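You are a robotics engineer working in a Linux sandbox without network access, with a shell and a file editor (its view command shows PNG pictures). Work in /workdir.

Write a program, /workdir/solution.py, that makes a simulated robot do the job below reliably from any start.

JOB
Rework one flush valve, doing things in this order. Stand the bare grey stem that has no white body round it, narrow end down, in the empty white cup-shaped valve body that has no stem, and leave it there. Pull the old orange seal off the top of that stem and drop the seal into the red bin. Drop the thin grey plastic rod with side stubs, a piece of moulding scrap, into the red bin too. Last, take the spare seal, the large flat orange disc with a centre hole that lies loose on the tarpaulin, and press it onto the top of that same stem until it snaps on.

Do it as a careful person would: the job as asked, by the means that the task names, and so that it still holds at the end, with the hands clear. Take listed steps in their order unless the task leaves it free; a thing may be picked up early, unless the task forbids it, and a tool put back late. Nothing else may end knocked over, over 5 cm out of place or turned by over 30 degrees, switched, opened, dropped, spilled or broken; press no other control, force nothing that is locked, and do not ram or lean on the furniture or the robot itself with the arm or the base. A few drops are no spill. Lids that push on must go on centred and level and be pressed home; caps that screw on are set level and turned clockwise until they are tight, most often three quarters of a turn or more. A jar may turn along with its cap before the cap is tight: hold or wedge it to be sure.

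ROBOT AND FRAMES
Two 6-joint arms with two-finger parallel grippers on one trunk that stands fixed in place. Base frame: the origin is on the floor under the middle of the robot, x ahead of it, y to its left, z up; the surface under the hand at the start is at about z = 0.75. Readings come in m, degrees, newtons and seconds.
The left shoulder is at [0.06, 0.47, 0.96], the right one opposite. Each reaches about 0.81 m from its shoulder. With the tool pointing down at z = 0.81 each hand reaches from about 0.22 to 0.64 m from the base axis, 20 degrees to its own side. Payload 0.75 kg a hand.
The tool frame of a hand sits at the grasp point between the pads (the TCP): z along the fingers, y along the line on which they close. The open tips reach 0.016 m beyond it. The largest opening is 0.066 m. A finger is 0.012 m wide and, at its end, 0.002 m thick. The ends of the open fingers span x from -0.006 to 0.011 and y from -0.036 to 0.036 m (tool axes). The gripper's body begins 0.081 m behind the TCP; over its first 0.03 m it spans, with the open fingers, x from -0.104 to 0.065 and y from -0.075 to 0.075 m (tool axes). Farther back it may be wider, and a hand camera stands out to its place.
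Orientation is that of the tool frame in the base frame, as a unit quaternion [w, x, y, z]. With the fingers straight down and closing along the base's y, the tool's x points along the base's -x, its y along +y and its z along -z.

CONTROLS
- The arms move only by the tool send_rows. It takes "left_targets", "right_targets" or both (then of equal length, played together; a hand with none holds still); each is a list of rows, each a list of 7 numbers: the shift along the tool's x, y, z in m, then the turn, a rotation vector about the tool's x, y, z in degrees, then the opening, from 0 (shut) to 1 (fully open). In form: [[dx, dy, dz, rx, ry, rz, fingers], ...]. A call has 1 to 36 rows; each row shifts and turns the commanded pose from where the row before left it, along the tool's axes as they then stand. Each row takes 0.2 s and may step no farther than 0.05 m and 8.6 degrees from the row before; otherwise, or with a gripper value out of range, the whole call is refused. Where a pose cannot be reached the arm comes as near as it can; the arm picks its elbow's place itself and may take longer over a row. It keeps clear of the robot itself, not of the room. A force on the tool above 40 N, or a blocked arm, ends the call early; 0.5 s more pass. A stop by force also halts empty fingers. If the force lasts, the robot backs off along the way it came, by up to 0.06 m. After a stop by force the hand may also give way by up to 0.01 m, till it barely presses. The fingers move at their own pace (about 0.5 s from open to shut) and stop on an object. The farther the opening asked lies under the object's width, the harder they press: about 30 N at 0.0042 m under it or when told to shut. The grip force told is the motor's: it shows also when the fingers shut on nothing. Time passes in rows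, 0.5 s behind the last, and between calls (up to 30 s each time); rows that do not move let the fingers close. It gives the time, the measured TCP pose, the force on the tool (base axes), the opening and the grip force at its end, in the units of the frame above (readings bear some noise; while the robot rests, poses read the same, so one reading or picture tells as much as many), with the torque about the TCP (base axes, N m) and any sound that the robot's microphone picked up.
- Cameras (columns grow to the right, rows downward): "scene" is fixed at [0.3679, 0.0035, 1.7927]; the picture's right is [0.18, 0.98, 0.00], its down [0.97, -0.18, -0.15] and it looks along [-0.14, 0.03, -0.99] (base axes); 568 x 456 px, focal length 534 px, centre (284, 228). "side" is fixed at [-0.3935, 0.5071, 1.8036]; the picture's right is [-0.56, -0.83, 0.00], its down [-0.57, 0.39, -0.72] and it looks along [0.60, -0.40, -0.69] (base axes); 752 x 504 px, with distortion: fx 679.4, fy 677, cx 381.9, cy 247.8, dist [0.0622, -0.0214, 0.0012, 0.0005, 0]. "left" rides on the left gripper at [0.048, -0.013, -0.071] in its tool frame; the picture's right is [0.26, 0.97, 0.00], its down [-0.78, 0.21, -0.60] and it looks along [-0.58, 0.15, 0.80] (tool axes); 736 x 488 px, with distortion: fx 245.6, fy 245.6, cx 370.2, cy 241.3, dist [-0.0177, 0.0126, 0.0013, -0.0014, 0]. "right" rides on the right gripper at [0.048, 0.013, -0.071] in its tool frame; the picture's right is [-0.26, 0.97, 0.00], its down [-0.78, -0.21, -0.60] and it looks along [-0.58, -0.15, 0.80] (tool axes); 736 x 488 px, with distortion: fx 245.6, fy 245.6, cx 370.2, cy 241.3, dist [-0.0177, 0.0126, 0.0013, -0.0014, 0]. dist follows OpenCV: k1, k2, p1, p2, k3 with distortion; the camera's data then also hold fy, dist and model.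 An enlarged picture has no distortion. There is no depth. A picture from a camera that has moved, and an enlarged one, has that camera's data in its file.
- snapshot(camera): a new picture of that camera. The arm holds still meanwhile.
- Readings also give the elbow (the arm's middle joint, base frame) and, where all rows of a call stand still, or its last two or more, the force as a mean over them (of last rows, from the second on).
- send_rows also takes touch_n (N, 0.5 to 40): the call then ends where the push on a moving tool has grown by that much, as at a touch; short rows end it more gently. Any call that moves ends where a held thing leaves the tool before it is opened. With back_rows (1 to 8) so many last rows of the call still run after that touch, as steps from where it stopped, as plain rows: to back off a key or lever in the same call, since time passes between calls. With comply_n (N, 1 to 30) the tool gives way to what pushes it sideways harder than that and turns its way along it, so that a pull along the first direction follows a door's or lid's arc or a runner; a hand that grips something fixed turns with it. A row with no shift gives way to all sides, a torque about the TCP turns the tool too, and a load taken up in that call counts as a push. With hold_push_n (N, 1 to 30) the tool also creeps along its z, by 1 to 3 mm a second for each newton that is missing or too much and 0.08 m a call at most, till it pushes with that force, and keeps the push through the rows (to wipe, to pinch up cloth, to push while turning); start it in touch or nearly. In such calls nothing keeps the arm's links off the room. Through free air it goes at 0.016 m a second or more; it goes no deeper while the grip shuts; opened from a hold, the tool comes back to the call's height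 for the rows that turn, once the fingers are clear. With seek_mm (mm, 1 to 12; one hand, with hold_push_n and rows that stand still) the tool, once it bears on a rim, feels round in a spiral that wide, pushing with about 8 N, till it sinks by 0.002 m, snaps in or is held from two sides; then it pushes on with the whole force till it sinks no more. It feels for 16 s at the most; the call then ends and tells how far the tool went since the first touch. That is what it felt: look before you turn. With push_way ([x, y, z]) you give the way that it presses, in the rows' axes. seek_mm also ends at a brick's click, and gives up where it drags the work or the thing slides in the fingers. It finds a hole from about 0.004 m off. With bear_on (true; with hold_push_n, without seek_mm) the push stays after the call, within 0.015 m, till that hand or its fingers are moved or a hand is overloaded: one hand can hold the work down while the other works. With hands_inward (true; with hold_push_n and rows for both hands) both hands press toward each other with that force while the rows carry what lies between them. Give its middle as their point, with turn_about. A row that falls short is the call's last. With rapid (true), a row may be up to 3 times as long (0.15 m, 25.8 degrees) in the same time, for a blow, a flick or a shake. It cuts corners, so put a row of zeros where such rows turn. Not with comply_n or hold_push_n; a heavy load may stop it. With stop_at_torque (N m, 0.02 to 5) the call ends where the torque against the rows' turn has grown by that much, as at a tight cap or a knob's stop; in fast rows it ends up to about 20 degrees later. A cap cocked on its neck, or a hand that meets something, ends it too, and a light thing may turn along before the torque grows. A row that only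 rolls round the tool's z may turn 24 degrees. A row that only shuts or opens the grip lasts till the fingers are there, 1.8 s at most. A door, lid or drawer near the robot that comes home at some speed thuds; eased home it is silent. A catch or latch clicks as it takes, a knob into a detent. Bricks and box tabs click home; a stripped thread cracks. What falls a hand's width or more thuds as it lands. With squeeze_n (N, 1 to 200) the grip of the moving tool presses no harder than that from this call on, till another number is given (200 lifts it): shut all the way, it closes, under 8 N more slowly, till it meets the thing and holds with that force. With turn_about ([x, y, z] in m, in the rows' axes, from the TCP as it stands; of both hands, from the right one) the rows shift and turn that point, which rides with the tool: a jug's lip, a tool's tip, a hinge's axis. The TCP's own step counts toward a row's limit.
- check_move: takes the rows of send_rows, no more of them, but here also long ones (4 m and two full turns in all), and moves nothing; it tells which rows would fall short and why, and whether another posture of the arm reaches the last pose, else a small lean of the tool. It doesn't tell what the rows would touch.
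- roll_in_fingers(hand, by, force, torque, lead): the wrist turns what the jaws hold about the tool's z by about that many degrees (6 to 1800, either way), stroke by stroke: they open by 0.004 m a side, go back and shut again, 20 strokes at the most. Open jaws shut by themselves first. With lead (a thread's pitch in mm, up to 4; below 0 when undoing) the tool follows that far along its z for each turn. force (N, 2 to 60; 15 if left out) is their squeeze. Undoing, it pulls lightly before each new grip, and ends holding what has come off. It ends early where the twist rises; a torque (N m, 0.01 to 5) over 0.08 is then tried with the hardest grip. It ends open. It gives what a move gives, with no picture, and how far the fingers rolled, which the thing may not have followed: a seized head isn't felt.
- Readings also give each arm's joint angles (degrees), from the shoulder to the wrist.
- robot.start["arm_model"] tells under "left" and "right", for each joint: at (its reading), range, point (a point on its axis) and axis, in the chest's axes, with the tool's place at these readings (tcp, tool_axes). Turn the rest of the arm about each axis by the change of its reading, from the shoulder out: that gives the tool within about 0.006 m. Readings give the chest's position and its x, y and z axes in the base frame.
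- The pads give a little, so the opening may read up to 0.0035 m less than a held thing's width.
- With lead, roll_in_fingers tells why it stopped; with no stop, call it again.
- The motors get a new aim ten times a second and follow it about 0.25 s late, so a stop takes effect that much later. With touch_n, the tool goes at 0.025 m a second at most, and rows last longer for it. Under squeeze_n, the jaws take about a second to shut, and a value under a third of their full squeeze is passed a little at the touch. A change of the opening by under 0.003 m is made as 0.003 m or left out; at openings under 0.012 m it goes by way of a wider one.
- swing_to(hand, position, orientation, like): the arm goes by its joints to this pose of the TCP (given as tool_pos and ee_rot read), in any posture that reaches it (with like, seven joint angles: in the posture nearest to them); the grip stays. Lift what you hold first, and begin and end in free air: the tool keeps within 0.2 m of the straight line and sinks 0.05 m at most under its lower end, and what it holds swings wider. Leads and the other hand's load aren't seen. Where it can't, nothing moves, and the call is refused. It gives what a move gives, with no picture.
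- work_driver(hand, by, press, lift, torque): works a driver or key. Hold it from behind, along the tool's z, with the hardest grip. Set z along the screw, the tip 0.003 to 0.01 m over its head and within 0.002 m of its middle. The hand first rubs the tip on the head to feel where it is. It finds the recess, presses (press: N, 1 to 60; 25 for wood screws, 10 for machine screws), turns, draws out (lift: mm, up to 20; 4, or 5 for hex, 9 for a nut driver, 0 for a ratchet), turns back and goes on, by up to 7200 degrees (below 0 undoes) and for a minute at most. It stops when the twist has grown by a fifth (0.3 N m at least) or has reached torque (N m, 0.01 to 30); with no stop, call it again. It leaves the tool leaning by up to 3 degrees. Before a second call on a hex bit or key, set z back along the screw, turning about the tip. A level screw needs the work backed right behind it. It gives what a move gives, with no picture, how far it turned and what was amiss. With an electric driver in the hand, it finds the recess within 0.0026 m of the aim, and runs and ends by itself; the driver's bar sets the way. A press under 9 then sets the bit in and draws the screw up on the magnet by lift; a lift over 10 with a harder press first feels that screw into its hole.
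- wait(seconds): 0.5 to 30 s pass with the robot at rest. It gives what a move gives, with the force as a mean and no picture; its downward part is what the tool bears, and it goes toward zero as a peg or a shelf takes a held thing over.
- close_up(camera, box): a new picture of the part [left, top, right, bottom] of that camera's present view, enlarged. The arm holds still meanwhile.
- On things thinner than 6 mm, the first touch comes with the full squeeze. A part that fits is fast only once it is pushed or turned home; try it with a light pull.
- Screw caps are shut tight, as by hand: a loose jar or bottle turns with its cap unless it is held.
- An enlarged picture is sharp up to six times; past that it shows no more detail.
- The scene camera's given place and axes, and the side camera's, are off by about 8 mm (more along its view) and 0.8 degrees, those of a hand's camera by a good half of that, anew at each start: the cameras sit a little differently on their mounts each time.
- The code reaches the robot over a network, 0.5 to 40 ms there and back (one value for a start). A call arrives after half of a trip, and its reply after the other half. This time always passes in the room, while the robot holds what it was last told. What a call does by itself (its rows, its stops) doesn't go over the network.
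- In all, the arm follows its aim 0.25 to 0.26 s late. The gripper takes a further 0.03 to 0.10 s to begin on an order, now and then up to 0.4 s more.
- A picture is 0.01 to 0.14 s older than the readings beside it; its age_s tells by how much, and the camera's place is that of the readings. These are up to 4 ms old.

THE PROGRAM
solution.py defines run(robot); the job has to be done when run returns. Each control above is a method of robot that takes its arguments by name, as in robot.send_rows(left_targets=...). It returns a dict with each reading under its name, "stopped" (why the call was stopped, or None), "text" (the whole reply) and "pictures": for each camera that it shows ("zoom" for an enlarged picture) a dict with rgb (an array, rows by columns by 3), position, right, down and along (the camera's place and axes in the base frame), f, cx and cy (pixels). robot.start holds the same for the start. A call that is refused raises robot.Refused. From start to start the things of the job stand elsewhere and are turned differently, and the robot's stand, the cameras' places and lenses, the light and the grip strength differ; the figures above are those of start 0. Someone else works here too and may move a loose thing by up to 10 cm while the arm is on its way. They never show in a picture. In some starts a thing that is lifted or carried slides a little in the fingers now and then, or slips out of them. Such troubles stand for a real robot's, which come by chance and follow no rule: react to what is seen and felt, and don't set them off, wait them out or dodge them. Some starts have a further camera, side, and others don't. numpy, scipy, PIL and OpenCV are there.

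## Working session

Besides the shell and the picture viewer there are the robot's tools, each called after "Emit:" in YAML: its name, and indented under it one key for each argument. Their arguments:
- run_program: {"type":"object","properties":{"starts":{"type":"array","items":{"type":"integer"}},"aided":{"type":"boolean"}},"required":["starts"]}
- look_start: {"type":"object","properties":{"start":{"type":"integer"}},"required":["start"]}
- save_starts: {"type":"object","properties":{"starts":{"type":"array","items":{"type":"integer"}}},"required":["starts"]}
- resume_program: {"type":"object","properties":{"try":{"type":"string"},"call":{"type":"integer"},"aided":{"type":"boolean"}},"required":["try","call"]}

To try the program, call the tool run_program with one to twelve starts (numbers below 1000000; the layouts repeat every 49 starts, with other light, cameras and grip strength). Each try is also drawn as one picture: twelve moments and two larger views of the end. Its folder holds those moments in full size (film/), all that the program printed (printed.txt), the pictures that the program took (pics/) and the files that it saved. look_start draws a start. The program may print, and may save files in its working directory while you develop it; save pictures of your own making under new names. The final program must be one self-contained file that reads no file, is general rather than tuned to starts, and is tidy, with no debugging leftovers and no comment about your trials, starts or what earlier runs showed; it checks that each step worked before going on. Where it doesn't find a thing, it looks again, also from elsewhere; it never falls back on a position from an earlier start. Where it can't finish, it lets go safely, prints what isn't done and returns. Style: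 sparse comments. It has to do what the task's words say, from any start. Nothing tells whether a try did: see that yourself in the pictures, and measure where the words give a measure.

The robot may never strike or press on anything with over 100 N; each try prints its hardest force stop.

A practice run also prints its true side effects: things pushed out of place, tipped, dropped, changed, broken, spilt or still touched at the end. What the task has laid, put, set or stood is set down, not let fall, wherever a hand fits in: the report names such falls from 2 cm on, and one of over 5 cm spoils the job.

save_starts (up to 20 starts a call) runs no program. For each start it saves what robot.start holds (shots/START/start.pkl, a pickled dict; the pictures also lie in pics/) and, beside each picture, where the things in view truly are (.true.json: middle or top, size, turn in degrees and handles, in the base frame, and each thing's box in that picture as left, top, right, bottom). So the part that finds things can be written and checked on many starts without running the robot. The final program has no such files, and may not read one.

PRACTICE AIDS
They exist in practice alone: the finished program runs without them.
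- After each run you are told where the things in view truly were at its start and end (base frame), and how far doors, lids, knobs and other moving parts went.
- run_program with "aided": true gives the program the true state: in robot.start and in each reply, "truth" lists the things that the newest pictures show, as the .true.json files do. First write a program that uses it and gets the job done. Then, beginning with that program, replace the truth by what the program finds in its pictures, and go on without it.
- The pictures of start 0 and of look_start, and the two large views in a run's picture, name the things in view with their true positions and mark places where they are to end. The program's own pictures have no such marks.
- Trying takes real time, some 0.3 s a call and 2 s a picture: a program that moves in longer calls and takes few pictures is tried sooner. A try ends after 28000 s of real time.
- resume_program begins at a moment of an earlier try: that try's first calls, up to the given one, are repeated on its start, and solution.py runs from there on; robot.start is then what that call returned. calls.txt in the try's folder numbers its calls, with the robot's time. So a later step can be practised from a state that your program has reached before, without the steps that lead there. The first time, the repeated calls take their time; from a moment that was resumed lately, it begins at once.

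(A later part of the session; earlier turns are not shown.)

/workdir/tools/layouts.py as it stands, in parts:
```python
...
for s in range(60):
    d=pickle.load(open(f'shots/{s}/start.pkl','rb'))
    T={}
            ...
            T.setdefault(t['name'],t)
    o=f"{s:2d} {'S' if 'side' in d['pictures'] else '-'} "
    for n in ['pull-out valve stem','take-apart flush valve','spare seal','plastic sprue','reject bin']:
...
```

```bash
cd /workdir; cat > tools/mont.py <<'E'
import sys,pickle,numpy as np,cv2
cam=sys.argv[1]; out=sys.argv[2]; ss=[int(a) for a in sys.argv[3:]]
ims=[]
for s in ss:
    d=pickle.load(open(f'shots/{s}/start.pkl','rb'))
    im=d['pictures'][cam]['rgb'][:,:,::-1].copy()
    print(s,im.shape,d['pictures'][cam]['f'])
    im=cv2.resize(im,(600,440))
    cv2.putText(im,str(s),(5,20),0,0.7,(0,255,255),2)
    ims.append(im)
while len(ims)%3: ims.append(np.zeros_like(ims[0]))
cv2.imwrite(out,np.vstack([np.hstack(ims[i:i+3]) for i in range(0,len(ims),3)]))
E
mkdir -p v; python3 tools/mont.py scene v/m1.png 0 1 2 3 4 5 6 7 8; python3 tools/mont.py left v/m2.png 0 1 2 3 4 5 6 7 8; python3 tools/mont.py side v/m3.png 0 1 2 3 4 5 6 7 8
```

```text
0 (456, 568, 3) 534.0
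1 (456, 568, 3) 490.1
2 (456, 568, 3) 626.4
3 (456, 568, 3) 540.4
4 (456, 568, 3) 596.6
5 (456, 568, 3) 626.4
6 (456, 568, 3) 626.4
7 (456, 568, 3) 503.1
8 (456, 568, 3) 456.1
0 (488, 736, 3) 245.6
1 (488, 736, 3) 245.6
2 (488, 736, 3) 245.6
3 (488, 736, 3) 245.6
4 (488, 736, 3) 245.6
5 (488, 736, 3) 245.6
6 (488, 736, 3) 245.6
7 (488, 736, 3) 245.6
8 (488, 736, 3) 245.6
0 (504, 752, 3) 679.4
1 (504, 752, 3) 612.1
2 (504, 752, 3) 617.1
3 (504, 752, 3) 679.4
4 (504, 752, 3) 647.8
5 (504, 752, 3) 587.8
6 (504, 752, 3) 516.1
7 (504, 752, 3) 483.4
8 (504, 752, 3) 531.3
```

View /workdir/v/m1.png

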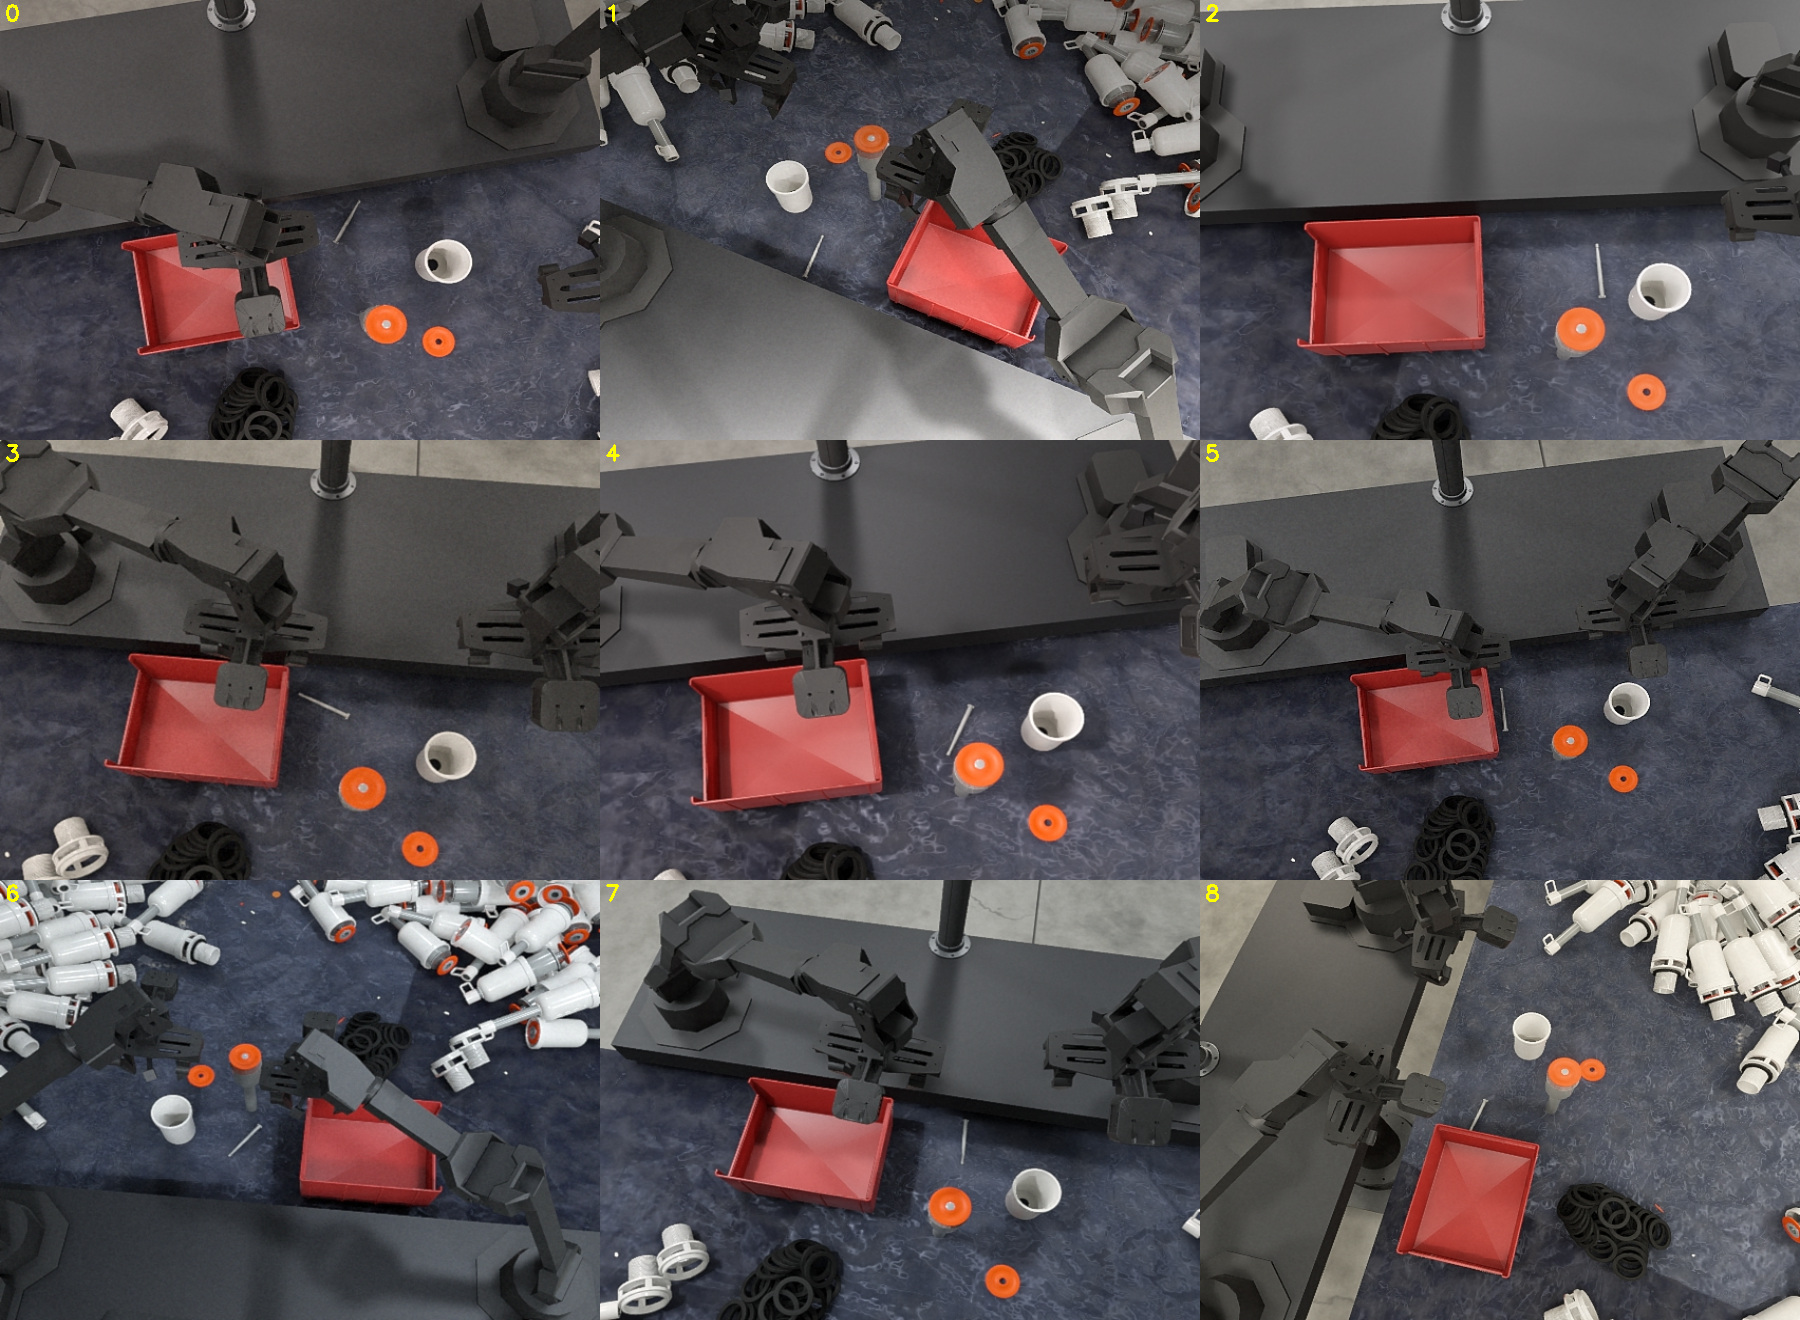

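View /workdir/v/m2.png

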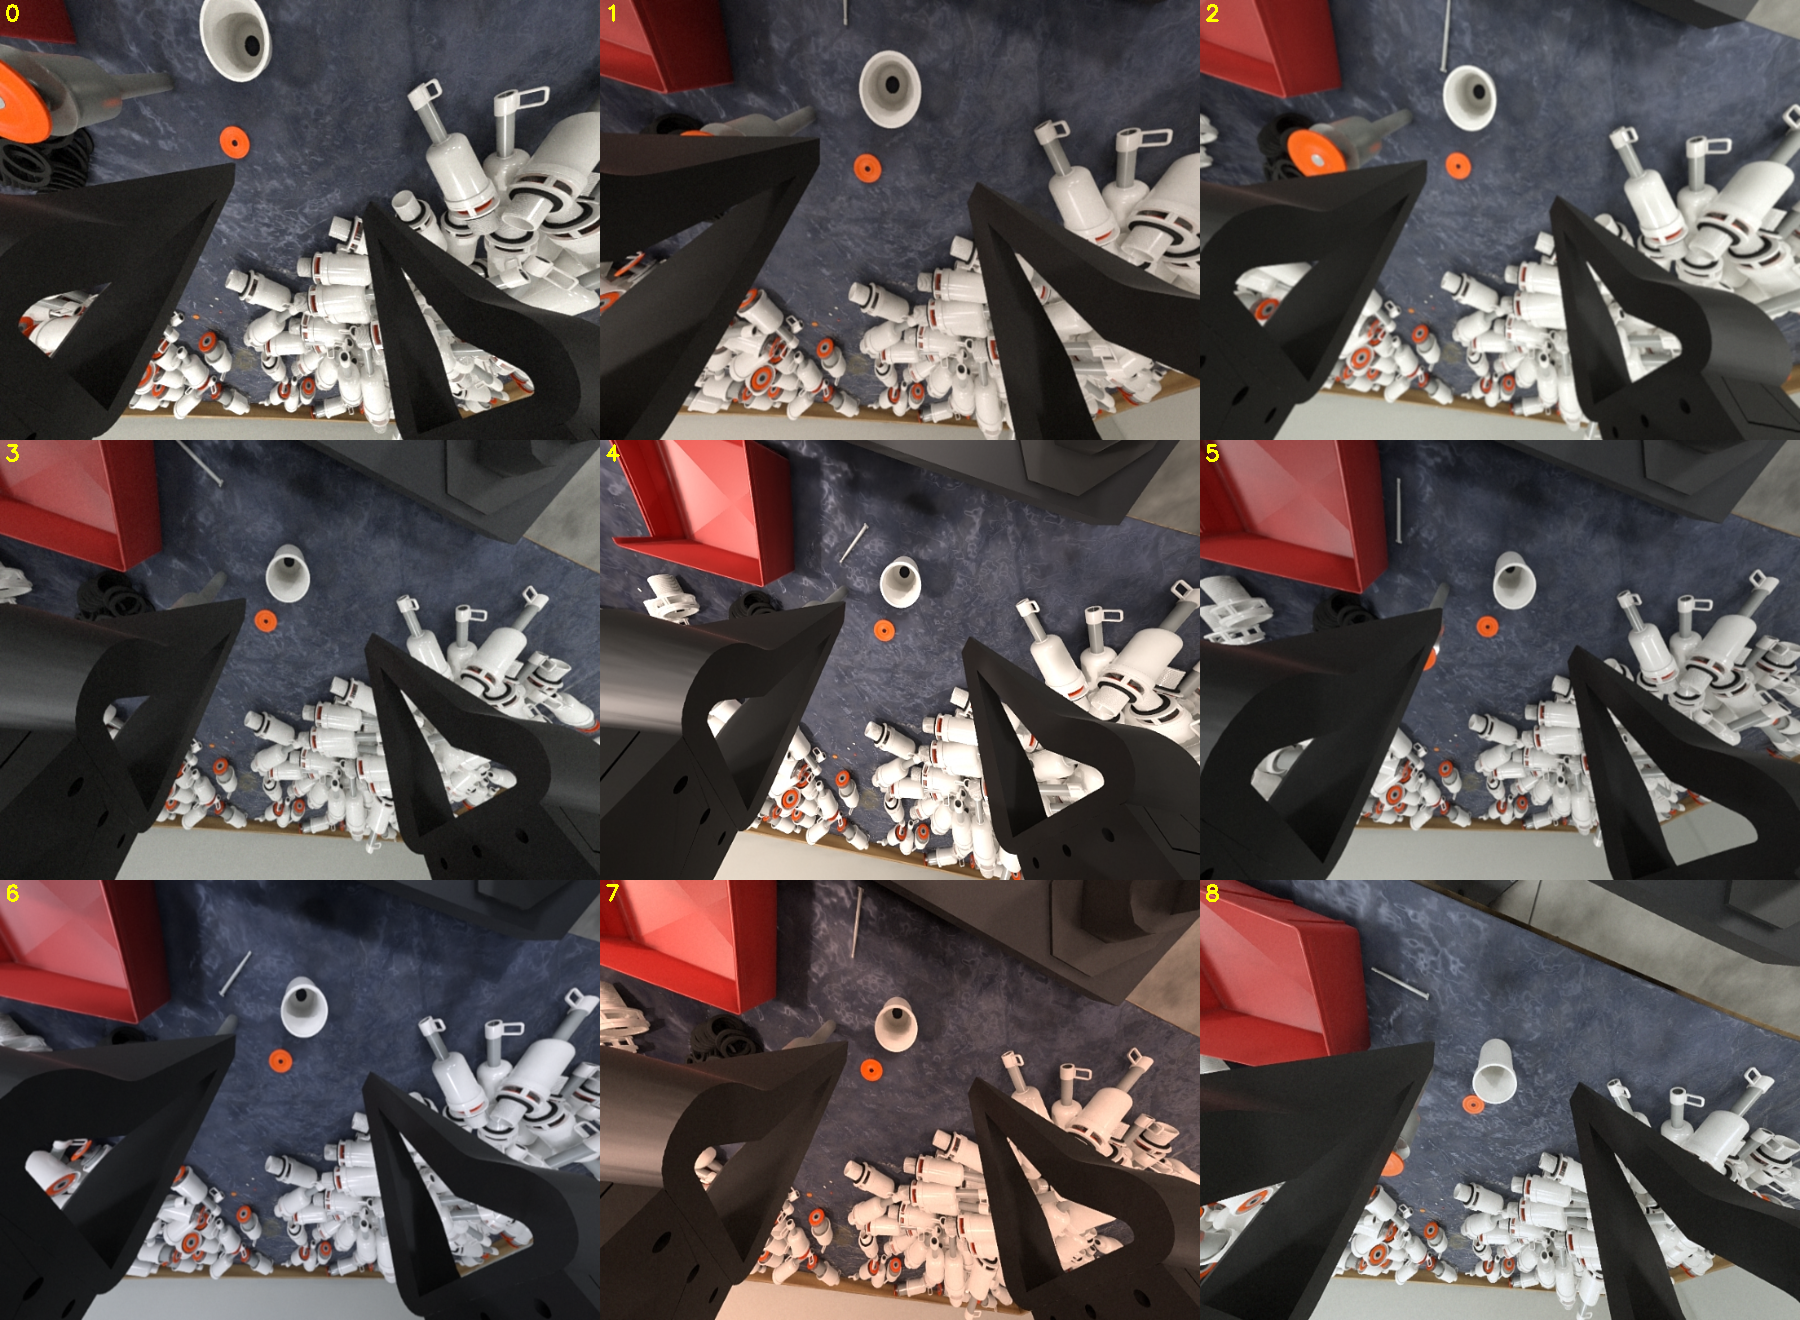

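View /workdir/v/m3.png

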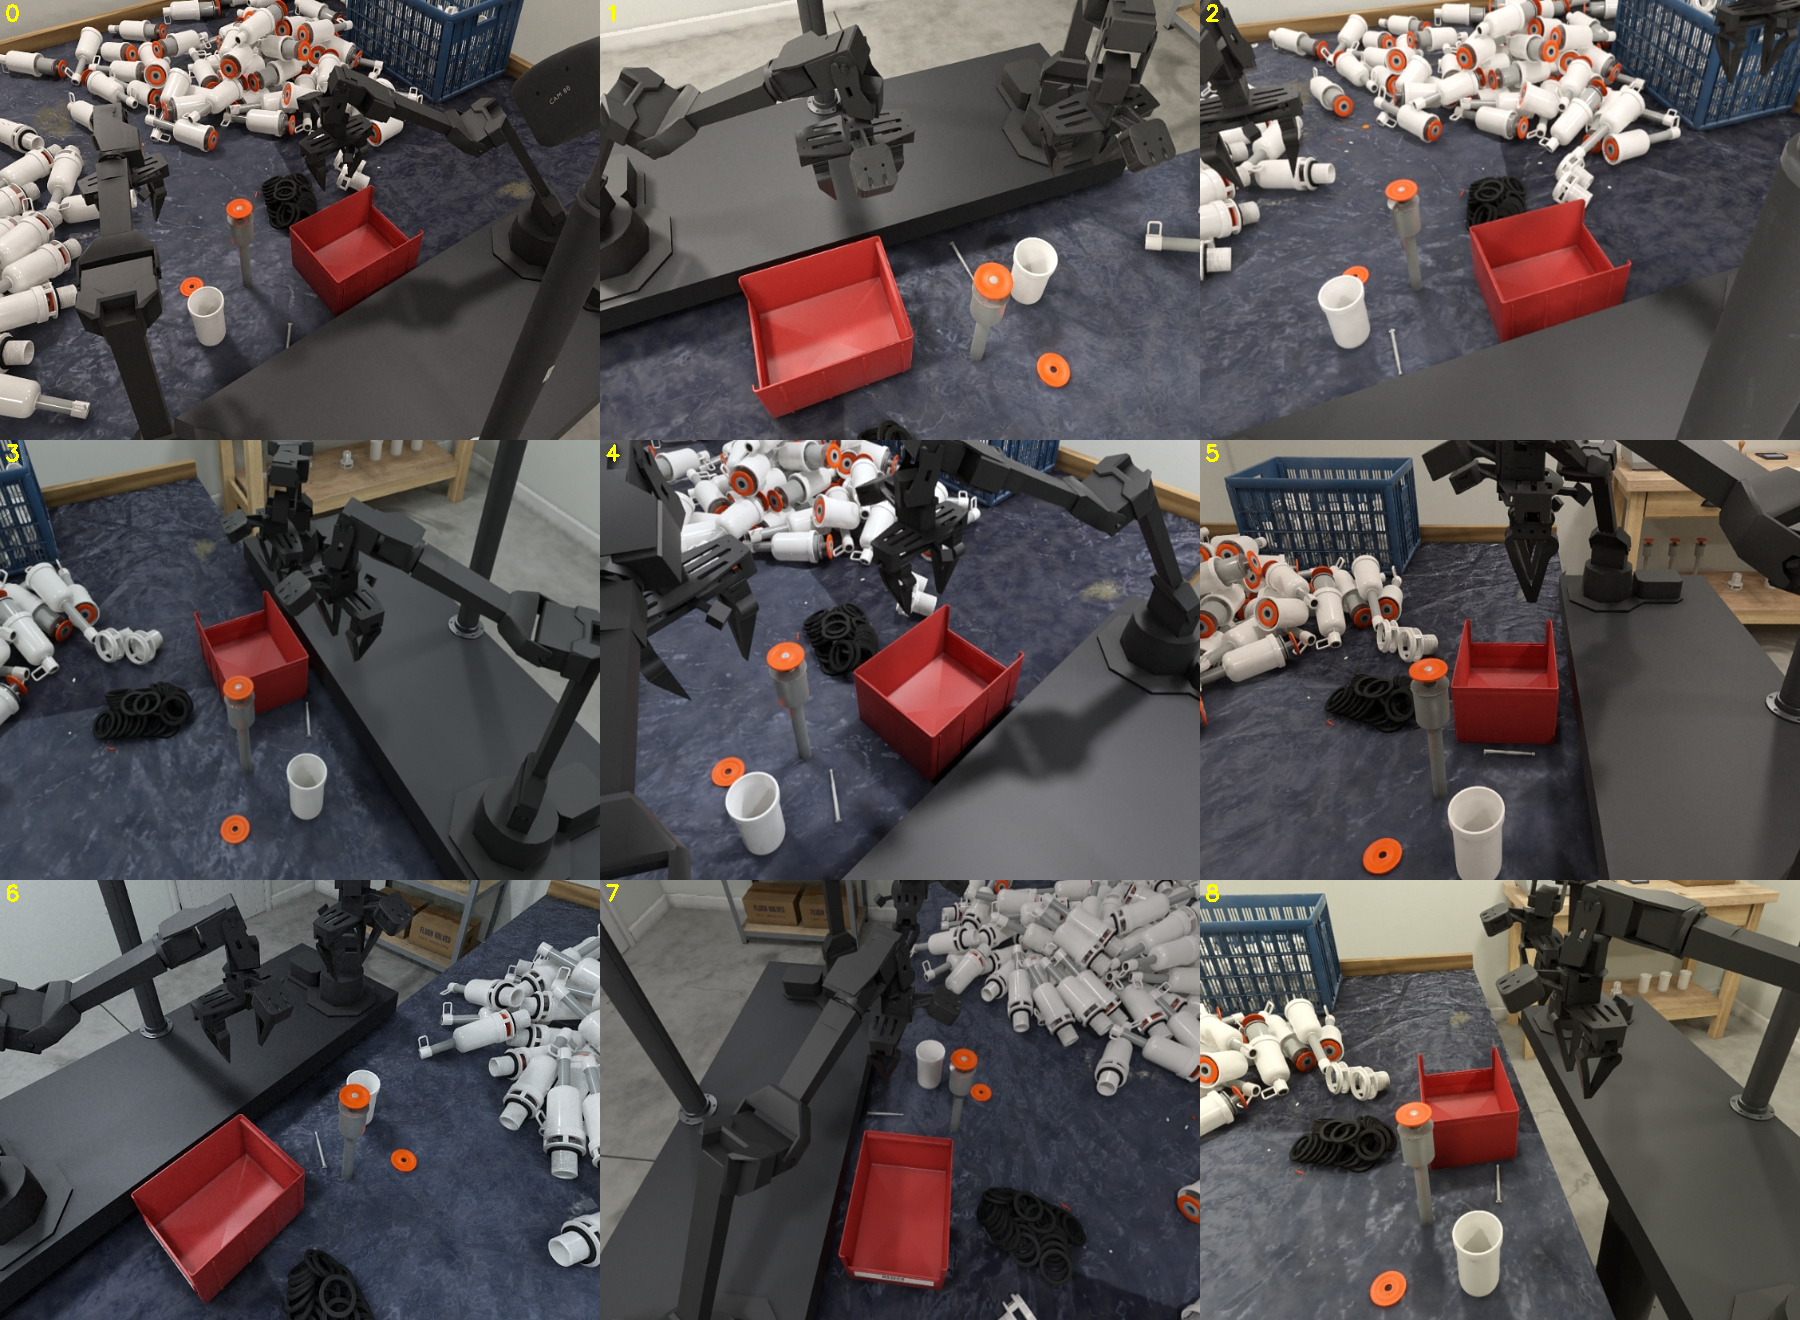

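```bash
cd /workdir; python3 - <<'E'
import json,pickle,glob,numpy as np
from scipy.spatial.transform import Rotation as R
for s in [3,4]:
    for f in glob.glob(f'shots/{s}/pics/*scene.true.json'):
        for t in json.load(open(f))['things']:
            if 'washer' not in t['name']: print(s,t)
for s in range(60):
    d=pickle.load(open(f'shots/{s}/start.pkl','rb'))
    o=f'{s:2d} '
    for h in ['left','right']:
        q=d[h+'_ee_rot']; Rm=R.from_quat([*q[1:],q[0]]).as_matrix(); p=np.array(d[h+'_tool_pos']); c=d['pictures'][h]
        o+=f"{h[0]} pos{np.round(Rm.T@(c['position']-p),3)} al{np.round(Rm.T@c['along'],2)} rt{np.round(Rm.T@c['right'],2)} f{c['f']} gap{d[h+'_finger_gap']} "
    if s<25: print(o)
E
```

```text
3 {'name': 'pull-out valve stem', 'centre': [0.43, 0.08, 0.869], 'size': [0.059, 0.059, 0.238], 'yaw': -90.0, 'tilt': 0, 'foot_top_z': [0.75, 0.988], 'box': [321, 350, 355, 385]}
3 {'name': 'take-apart flush valve', 'centre': [0.35, 0.22, 0.809], 'size': [0.078, 0.078, 0.118], 'yaw': -90.0, 'tilt': 0, 'foot_top_z': [0.75, 0.868], 'box': [394, 303, 451, 355]}
3 {'name': 'orange seal', 'centre': [0.43, 0.08, 0.985], 'size': [0.058, 0.058, 0.004], 'yaw': -90.0, 'tilt': 0, 'foot_top_z': [0.983, 0.987], 'box': [322, 339, 365, 383]}
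3 {'name': 'reject bin', 'centre': [0.32, -0.17, 0.812], 'size': [0.2, 0.26, 0.125], 'yaw': 0.0, 'tilt': 0, 'foot_top_z': [0.75, 0.875], 'handles': [[0.32, -0.297, 0.815]], 'box': [99, 222, 274, 362]}
3 {'name': 'plastic sprue', 'centre': [0.252, 0.022, 0.753], 'size': [0.099, 0.011, 0.007], 'yaw': -112.0, 'tilt': 0, 'foot_top_z': [0.749, 0.757], 'box': [283, 262, 331, 289]}
4 {'name': 'pull-out valve stem', 'centre': [0.43, 0.13, 0.869], 'size': [0.059, 0.059, 0.238], 'yaw': -90.0, 'tilt': 0, 'foot_top_z': [0.75, 0.988], 'box': [333, 328, 376, 370]}
4 {'name': 'take-apart flush valve', 'centre': [0.35, 0.27, 0.809], 'size': [0.078, 0.078, 0.118], 'yaw': -90.0, 'tilt': 0, 'foot_top_z': [0.75, 0.868], 'box': [399, 262, 458, 322]}
4 {'name': 'orange seal', 'centre': [0.43, 0.13, 0.985], 'size': [0.058, 0.058, 0.004], 'yaw': -90.0, 'tilt': 0, 'foot_top_z': [0.983, 0.987], 'box': [337, 314, 382, 359]}
4 {'name': 'reject bin', 'centre': [0.32, -0.12, 0.812], 'size': [0.2, 0.26, 0.125], 'yaw': 0.0, 'tilt': 0, 'foot_top_z': [0.75, 0.875], 'handles': [[0.32, -0.247, 0.815]], 'box': [85, 227, 267, 385]}
4 {'name': 'plastic sprue', 'centre': [0.327, 0.143, 0.753], 'size': [0.099, 0.011, 0.007], 'yaw': -32.0, 'tilt': 0, 'foot_top_z': [0.749, 0.757], 'box': [328, 274, 354, 327]}
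 0 l pos[ 0.047 -0.013 -0.07 ] al[-0.58  0.15  0.8 ] rt[0.25 0.97 0.  ] f245.6 gap0.0661 r pos[ 0.048  0.012 -0.071] al[-0.58 -0.15  0.8 ] rt[-0.26  0.97 -0.  ] f245.6 gap0.0661 
 1 l pos[ 0.049 -0.013 -0.07 ] al[-0.58  0.15  0.8 ] rt[ 0.25  0.97 -0.  ] f245.6 gap0.066 r pos[ 0.048  0.013 -0.071] al[-0.58 -0.15  0.8 ] rt[-0.26  0.97 -0.  ] f245.6 gap0.066 
 2 l pos[ 0.048 -0.012 -0.07 ] al[-0.58  0.15  0.8 ] rt[0.25 0.97 0.  ] f245.6 gap0.0659 r pos[ 0.048  0.013 -0.071] al[-0.58 -0.16  0.8 ] rt[-0.26  0.97  0.  ] f245.6 gap0.0659 
 3 l pos[ 0.048 -0.014 -0.07 ] al[-0.58  0.15  0.8 ] rt[ 0.25  0.97 -0.  ] f245.6 gap0.0661 r pos[ 0.049  0.013 -0.072] al[-0.57 -0.15  0.8 ] rt[-0.26  0.97  0.  ] f245.6 gap0.0661 
 4 l pos[ 0.049 -0.012 -0.07 ] al[-0.58  0.15  0.8 ] rt[ 0.26  0.97 -0.  ] f245.6 gap0.066 r pos[ 0.048  0.013 -0.072] al[-0.58 -0.15  0.8 ] rt[-0.26  0.97 -0.  ] f245.6 gap0.066 
 5 l pos[ 0.049 -0.013 -0.07 ] al[-0.58  0.15  0.8 ] rt[0.26 0.97 0.  ] f245.6 gap0.0659 r pos[ 0.048  0.013 -0.071] al[-0.58 -0.15  0.8 ] rt[-0.26  0.97  0.  ] f245.6 gap0.0659 
 6 l pos[ 0.048 -0.014 -0.07 ] al[-0.58  0.15  0.8 ] rt[ 0.26  0.97 -0.  ] f245.6 gap0.066 r pos[ 0.049  0.012 -0.071] al[-0.58 -0.15  0.8 ] rt[-0.26  0.97 -0.  ] f245.6 gap0.066 
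 7 l pos[ 0.048 -0.013 -0.07 ] al[-0.58  0.15  0.8 ] rt[0.25 0.97 0.  ] f245.6 gap0.066 r pos[ 0.049  0.013 -0.071] al[-0.58 -0.15  0.8 ] rt[-0.26  0.97  0.  ] f245.6 gap0.066 
 8 l pos[ 0.048 -0.013 -0.07 ] al[-0.58  0.15  0.8 ] rt[0.26 0.97 0.  ] f245.6 gap0.066 r pos[ 0.048  0.012 -0.071] al[-0.58 -0.15  0.8 ] rt[-0.26  0.97  0.  ] f245.6 gap0.066 
 9 l pos[ 0.048 -0.012 -0.07 ] al[-0.58  0.15  0.8 ] rt[0.26 0.97 0.  ] f245.6 gap0.066 r pos[ 0.048  0.012 -0.071] al[-0.58 -0.15  0.8 ] rt[-0.26  0.97  0.  ] f245.6 gap0.066 
10 l pos[ 0.048 -0.013 -0.07 ] al[-0.58  0.15  0.8 ] rt[ 0.25  0.97 -0.  ] f245.6 gap0.066 r pos[ 0.049  0.013 -0.071] al[-0.58 -0.15  0.8 ] rt[-0.26  0.97 -0.  ] f245.6 gap0.066 
11 l pos[ 0.048 -0.013 -0.07 ] al[-0.58  0.15  0.8 ] rt[0.25 0.97 0.  ] f245.6 gap0.066 r pos[ 0.049  0.012 -0.071] al[-0.58 -0.15  0.8 ] rt[-0.26  0.97  0.  ] f245.6 gap0.066 
12 l pos[ 0.049 -0.012 -0.07 ] al[-0.58  0.15  0.8 ] rt[ 0.26  0.97 -0.  ] f245.6 gap0.0659 r pos[ 0.048  0.013 -0.071] al[-0.58 -0.15  0.8 ] rt[-0.26  0.97 -0.  ] f245.6 gap0.0659 
13 l pos[ 0.048 -0.013 -0.07 ] al[-0.58  0.15  0.8 ] rt[0.25 0.97 0.  ] f245.6 gap0.0661 r pos[ 0.049  0.013 -0.071] al[-0.58 -0.15  0.8 ] rt[-0.26  0.97  0.  ] f245.6 gap0.0661 
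14 l pos[ 0.047 -0.013 -0.07 ] al[-0.58  0.15  0.8 ] rt[0.26 0.97 0.  ] f245.6 gap0.0661 r pos[ 0.048  0.012 -0.071] al[-0.58 -0.15  0.8 ] rt[-0.26  0.97 -0.  ] f245.6 gap0.0661 
15 l pos[ 0.048 -0.013 -0.07 ] al[-0.58  0.15  0.8 ] rt[0.26 0.97 0.  ] f245.6 gap0.066 r pos[ 0.049  0.013 -0.071] al[-0.58 -0.15  0.8 ] rt[-0.25  0.97 -0.  ] f245.6 gap0.066 
16 l pos[ 0.047 -0.013 -0.07 ] al[-0.58  0.15  0.8 ] rt[ 0.26  0.97 -0.  ] f245.6 gap0.066 r pos[ 0.046  0.012 -0.069] al[-0.58 -0.15  0.8 ] rt[-0.26  0.97 -0.  ] f245.6 gap0.066 
17 l pos[ 0.047 -0.013 -0.07 ] al[-0.58  0.15  0.8 ] rt[ 0.26  0.97 -0.  ] f245.6 gap0.0661 r pos[ 0.048  0.012 -0.071] al[-0.58 -0.15  0.8 ] rt[-0.26  0.97  0.  ] f245.6 gap0.0661 
18 l pos[ 0.049 -0.013 -0.07 ] al[-0.58  0.15  0.8 ] rt[ 0.26  0.97 -0.  ] f245.6 gap0.066 r pos[ 0.048  0.014 -0.071] al[-0.58 -0.15  0.8 ] rt[-0.26  0.97 -0.  ] f245.6 gap0.066 
19 l pos[ 0.047 -0.013 -0.07 ] al[-0.58  0.15  0.8 ] rt[ 0.26  0.97 -0.  ] f245.6 gap0.066 r pos[ 0.048  0.012 -0.071] al[-0.58 -0.15  0.8 ] rt[-0.26  0.97 -0.  ] f245.6 gap0.066 
20 l pos[ 0.049 -0.013 -0.07 ] al[-0.58  0.15  0.8 ] rt[0.26 0.97 0.  ] f245.6 gap0.0659 r pos[ 0.049  0.013 -0.071] al[-0.58 -0.15  0.8 ] rt[-0.26  0.97  0.  ] f245.6 gap0.0659 
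21 l pos[ 0.047 -0.013 -0.07 ] al[-0.58  0.15  0.8 ] rt[ 0.26  0.97 -0.  ] f245.6 gap0.066 r pos[ 0.048  0.012 -0.072] al[-0.58 -0.15  0.8 ] rt[-0.26  0.97 -0.  ] f245.6 gap0.066 
22 l pos[ 0.048 -0.012 -0.07 ] al[-0.58  0.15  0.8 ] rt[ 0.25  0.97 -0.  ] f245.6 gap0.066 r pos[ 0.047  0.013 -0.071] al[-0.58 -0.15  0.8 ] rt[-0.26  0.97 -0.  ] f245.6 gap0.066 
23 l pos[ 0.048 -0.012 -0.07 ] al[-0.58  0.15  0.8 ] rt[0.25 0.97 0.  ] f245.6 gap0.066 r pos[ 0.047  0.013 -0.071] al[-0.58 -0.16  0.8 ] rt[-0.26  0.97  0.  ] f245.6 gap0.066 
24 l pos[ 0.048 -0.013 -0.07 ] al[-0.58  0.15  0.8 ] rt[ 0.26  0.97 -0.  ] f245.6 gap0.0661 r pos[ 0.048  0.013 -0.072] al[-0.58 -0.15  0.8 ] rt[-0.25  0.97 -0.  ] f245.6 gap0.0661 
```

```bash
cd /workdir; cat > solution.py <<'E'
import numpy as np, cv2
def proj(c,p):
    d=np.array(p)-c['position']
    z=d@c['along']
    return c['cx']+c['f']*(d@c['right'])/z, c['cy']+c['f']*(d@c['down'])/z
def run(robot):
    s=robot.start
    T={t['name']:t for t in s['truth']} if isinstance(s['truth'],list) else s['truth']
    print(type(s['truth']), list(T))
    for cam in ['side','scene']:
        c=s['pictures'][cam]
        for n,h in [('pull-out valve stem',.15),('take-apart flush valve',.09),('plastic sprue',.07),('spare seal',.06)]:
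            if n not in T: continue
            p=T[n]['centre']
            u,v=proj(c,p); r=c['f']*h/np.linalg.norm(np.array(p)-c['position'])
            try:
                o=robot.close_up(camera=cam,box=[int(u-r),int(v-r),int(u+r),int(v+r)])
                z=o['pictures']['zoom']; print(cam,n,{k:(v if k!='rgb' else v.shape) for k,v in z.items()}, o['text'][:300])
            except robot.Refused as e: print('ref',e)
        p=T['orange seal']['centre']
        u,v=proj(c,p); r=c['f']*.06/np.linalg.norm(np.array(p)-c['position'])
        o=robot.close_up(camera=cam,box=[int(u-r),int(v-r),int(u+r),int(v+r)])
E
```

```text
(no output)
```

Emit:
run_program:
  starts: [1]
  aided: true

```text
start 1: the program ran to its end; ended at 0 s after 10 calls; force stops 0; side effects: none; picture: runs/004_start1/film.png
truly, at the start (base frame, m): pull-out valve stem middle [0.43, 0.13, 0.869], turned -90.0 degrees; take-apart flush valve middle [0.35, 0.27, 0.809], turned -90.0 degrees; orange seal middle [0.43, 0.13, 0.985], turned -90.0 degrees; reject bin middle [0.32, -0.12, 0.812], turned 0.0 degrees; plastic sprue middle [0.249, 0.179, 0.753], turned 6.0 degrees; spare seal middle [0.5, 0.25, 0.752], turned -90.0 degrees; rubber washer middle [0.527, -0.063, 0.79], turned 25.0 degrees; rubber washer middle [0.507, -0.086, 0.778], turned 122.0 degrees; rubber washer middle [0.514, -0.092, 0.778], turned 87.0 degrees; rubber washer middle [0.538, -0.054, 0.789], turned 144.0 degrees; rubber washer middle [0.521, -0.102, 0.779], turned 82.0 degrees; rubber washer middle [0.527, -0.11, 0.779], turned -179.0 degrees; rubber washer middle [0.536, -0.123, 0.778], turned -121.0 degrees; rubber washer middle [0.589, -0.084, 0.806], turned -51.0 degrees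; rubber washer middle [0.548, -0.133, 0.776], turned -64.0 degrees; rubber washer middle [0.562, -0.089, 0.774], turned -118.0 degrees
truly, at the end (base frame, m): pull-out valve stem middle [0.43, 0.13, 0.869], turned -90.0 degrees; take-apart flush valve middle [0.35, 0.27, 0.809], turned -90.0 degrees; orange seal middle [0.43, 0.13, 0.985], turned -90.0 degrees; reject bin middle [0.32, -0.12, 0.812], turned 0.0 degrees; plastic sprue middle [0.249, 0.179, 0.753], turned 6.0 degrees; spare seal middle [0.5, 0.25, 0.752], turned -90.0 degrees; rubber washer middle [0.527, -0.063, 0.79], turned 25.0 degrees; rubber washer middle [0.507, -0.086, 0.778], turned 122.0 degrees; rubber washer middle [0.514, -0.092, 0.778], turned 87.0 degrees; rubber washer middle [0.538, -0.054, 0.789], turned 144.0 degrees; rubber washer middle [0.521, -0.102, 0.779], turned 82.0 degrees; rubber washer middle [0.527, -0.11, 0.779], turned -179.0 degrees; rubber washer middle [0.536, -0.123, 0.778], turned -121.0 degrees; rubber washer middle [0.589, -0.084, 0.806], turned -51.0 degrees; rubber washer middle [0.548, -0.133, 0.776], turned -64.0 degrees; rubber washer middle [0.562, -0.089, 0.774], turned -118.0 degrees
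wn': array([ 0.7424, -0.2526, -0.6205]), 'along': array([-0.5874,  0.1999, -0.7842]), 'f': 1448.1, 'cx': 150.2, 'cy': -26.4, 'age_s': 0.102, 'rgb': (503, 752, 3)} 2.37 times; it has an f, cx and cy of its own
side take-apart flush valve {'position': array([ 0.7571, -0.1197,  1.6213]), 'right': array([0.3221, 0.9467, 0.    ]), 'down': array([ 0.7424, -0.2526, -0.6205]), 'along': array([-0.5874,  0.1999, -0.7842]), 'f': 2777.3, 'cx': -309.8, 'cy': -45.8, 'age_s': 0.098, 'rgb': (503, 752, 3)} 4.54 times; it has an f, cx and cy of its own
side plastic sprue {'position': array([ 0.7571, -0.1197,  1.6213]), 'right': array([0.3221, 0.9467, 0.    ]), 'down': array([ 0.7424, -0.2526, -0.6205]), 'along': array([-0.5874,  0.1999, -0.7842]), 'f': 3753.1, 'cx': -49.7, 'cy': -56.4, 'age_s': 0.085, 'rgb': (503, 752, 3)} 6.13 times; it has an f, cx and cy of its own
side spare seal {'position': array([ 0.7571, -0.1197,  1.6213]), 'right': array([0.3221, 0.9467, 0.    ]), 'down': array([ 0.7424, -0.2526, -0.6205]), 'along': array([-0.5874,  0.1999, -0.7842]), 'f': 4138.9, 'cx': -825.2, 'cy': -900.2, 'age_s': 0.105, 'rgb': (503, 752, 3)} 6.76 times; it has an f, cx and cy of its own
scene pull-out valve stem {'position': array([ 0.0041, -0.0914,  1.7254]), 'right': array([ 0.4003, -0.9164,  0.    ]), 'down': array([-0.8392, -0.3666, -0.4016]), 'along': array([ 0.3681,  0.1608, -0.9158]), 'f': 1489.8, 'cx': 335.7, 'cy': 373.9, 'age_s': 0.096, 'rgb': (456, 568, 3)} 3.04 times; it has an f, cx and cy of its own
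scene take-apart flush valve {'position': array([ 0.0041, -0.0914,  1.7254]), 'right': array([ 0.4003, -0.9164,  0.    ]), 'down': array([-0.8392, -0.3666, -0.4016]), 'along': array([ 0.3681,  0.1608, -0.9158]), 'f': 2629.0, 'cx': 780.2, 'cy': 370.2, 'age_s': 0.106, 'rgb': (456, 568, 3)} 5.36 times; it has an f, cx and cy of its own
scene plastic sprue {'position': array([ 0.0041, -0.0914,  1.7254]), 'right': array([ 0.4003, -0.9164,  0.    ]), 'down': array([-0.8392, -0.3666, -0.4016]), 'along': array([ 0.3681,  0.1608, -0.9158]), 'f': 3385.9, 'cx': 781.5, 'cy': -55.3, 'age_s': 0.093, 'rgb': (456, 568, 3)} 6.91 times; it has an f, cx and cy of its own
scene spare seal {'position': array([ 0.0041, -0.0914,  1.7254]), 'right': array([ 0.4003, -0.9164,  0.    ]), 'down': array([-0.8392, -0.3666, -0.4016]), 'along': array([ 0.3681,  0.1608, -0.9158]), 'f': 4381.7, 'cx': 731.1, 'cy': 813.6, 'age_s': 0.113, 'rgb': (456, 568, 3)} 8.94 times; it has an f, cx and cy of its own
```

```bash
cd /workdir; ls runs/004_start1 runs/004_start1/*/; head -c 900 runs/004_start1/printed.txt; cat runs/004_start1/calls.txt; cat > tools/grid.py <<'E'
import sys,cv2,numpy as np
out=sys.argv[1]; nc=int(sys.argv[2]); w=int(sys.argv[3]); fs=sys.argv[4:]
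ims=[]
for f in fs:
    im=cv2.imread(f); h=int(w*0.67); s=min(w/im.shape[1],h/im.shape[0])
    im=cv2.resize(im,None,fx=s,fy=s,interpolation=cv2.INTER_AREA if s<1 else cv2.INTER_CUBIC)
    c=np.zeros((h+1,w+1,3),np.uint8); c[:im.shape[0],:im.shape[1]]=im
    cv2.putText(c,'/'.join(f.split('/')[-3::2])[:-4] if f.count('/')>1 else f,(5,15),0,0.5,(0,255,255),1); ims.append(c)
while len(ims)%nc: ims.append(np.zeros_like(ims[0]))
cv2.imwrite(out,np.vstack([np.hstack(ims[i:i+nc]) for i in range(0,len(ims),nc)]))
E
python3 tools/grid.py v/g.png 3 660 $(ls runs/004_start1/pics/*zoom*.png | head -9)
```

```text
runs/004_start1:
calls.txt
film
film.png
pics
printed.txt
solution.py

runs/004_start1/film/:
00_0s.png
01_0s.png
02_0s.png
03_0s.png
04_0s.png
05_0s.png
06_0s.png
07_0s.png
08_0s.png
09_0s.png
10_0s.png
11_0s.png

runs/004_start1/pics/:
000_left.json
000_left.png
000_right.json
000_right.png
000_scene.json
000_scene.png
000_side.json
000_side.png
001_zoom.json
001_zoom.png
002_zoom.json
002_zoom.png
003_zoom.json
003_zoom.png
004_zoom.json
004_zoom.png
005_zoom.json
005_zoom.png
006_zoom.json
006_zoom.png
007_zoom.json
007_zoom.png
008_zoom.json
008_zoom.png
009_zoom.json
009_zoom.png
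010_zoom.json
010_zoom.png
<class 'list'> ['pull-out valve stem', 'take-apart flush valve', 'orange seal', 'reject bin', 'plastic sprue', 'spare seal', 'rubber washer']
side pull-out valve stem {'position': array([ 0.7571, -0.1197,  1.6213]), 'right': array([0.3221, 0.9467, 0.    ]), 'down': array([ 0.7424, -0.2526, -0.6205]), 'along': array([-0.5874,  0.1999, -0.7842]), 'f': 1448.1, 'cx': 150.2, 'cy': -26.4, 'age_s': 0.102, 'rgb': (503, 752, 3)} 2.37 times; it has an f, cx and cy of its own
side take-apart flush valve {'position': array([ 0.7571, -0.1197,  1.6213]), 'right': array([0.3221, 0.9467, 0.    ]), 'down': array([ 0.7424, -0.2526, -0.6205]), 'along': array([-0.5874,  0.1999, -0.7842]), 'f': 2777.3, 'cx': -309.8, 'cy': -45.8, 'age_s': 0.098, 'rgb': (503, 752, 3)} 4.54 times; it has an f, cx and cy of its own
side plastic sprue {'position': array([ 0.7571, -0.1197,  1.6213]), 'right': array([0.3221, 0.94671 0.1 s close_up
2 0.1 s close_up
3 0.1 s close_up
4 0.1 s close_up
5 0.2 s close_up
6 0.2 s close_up
7 0.2 s close_up
8 0.2 s close_up
9 0.2 s close_up
10 0.2 s close_up
```

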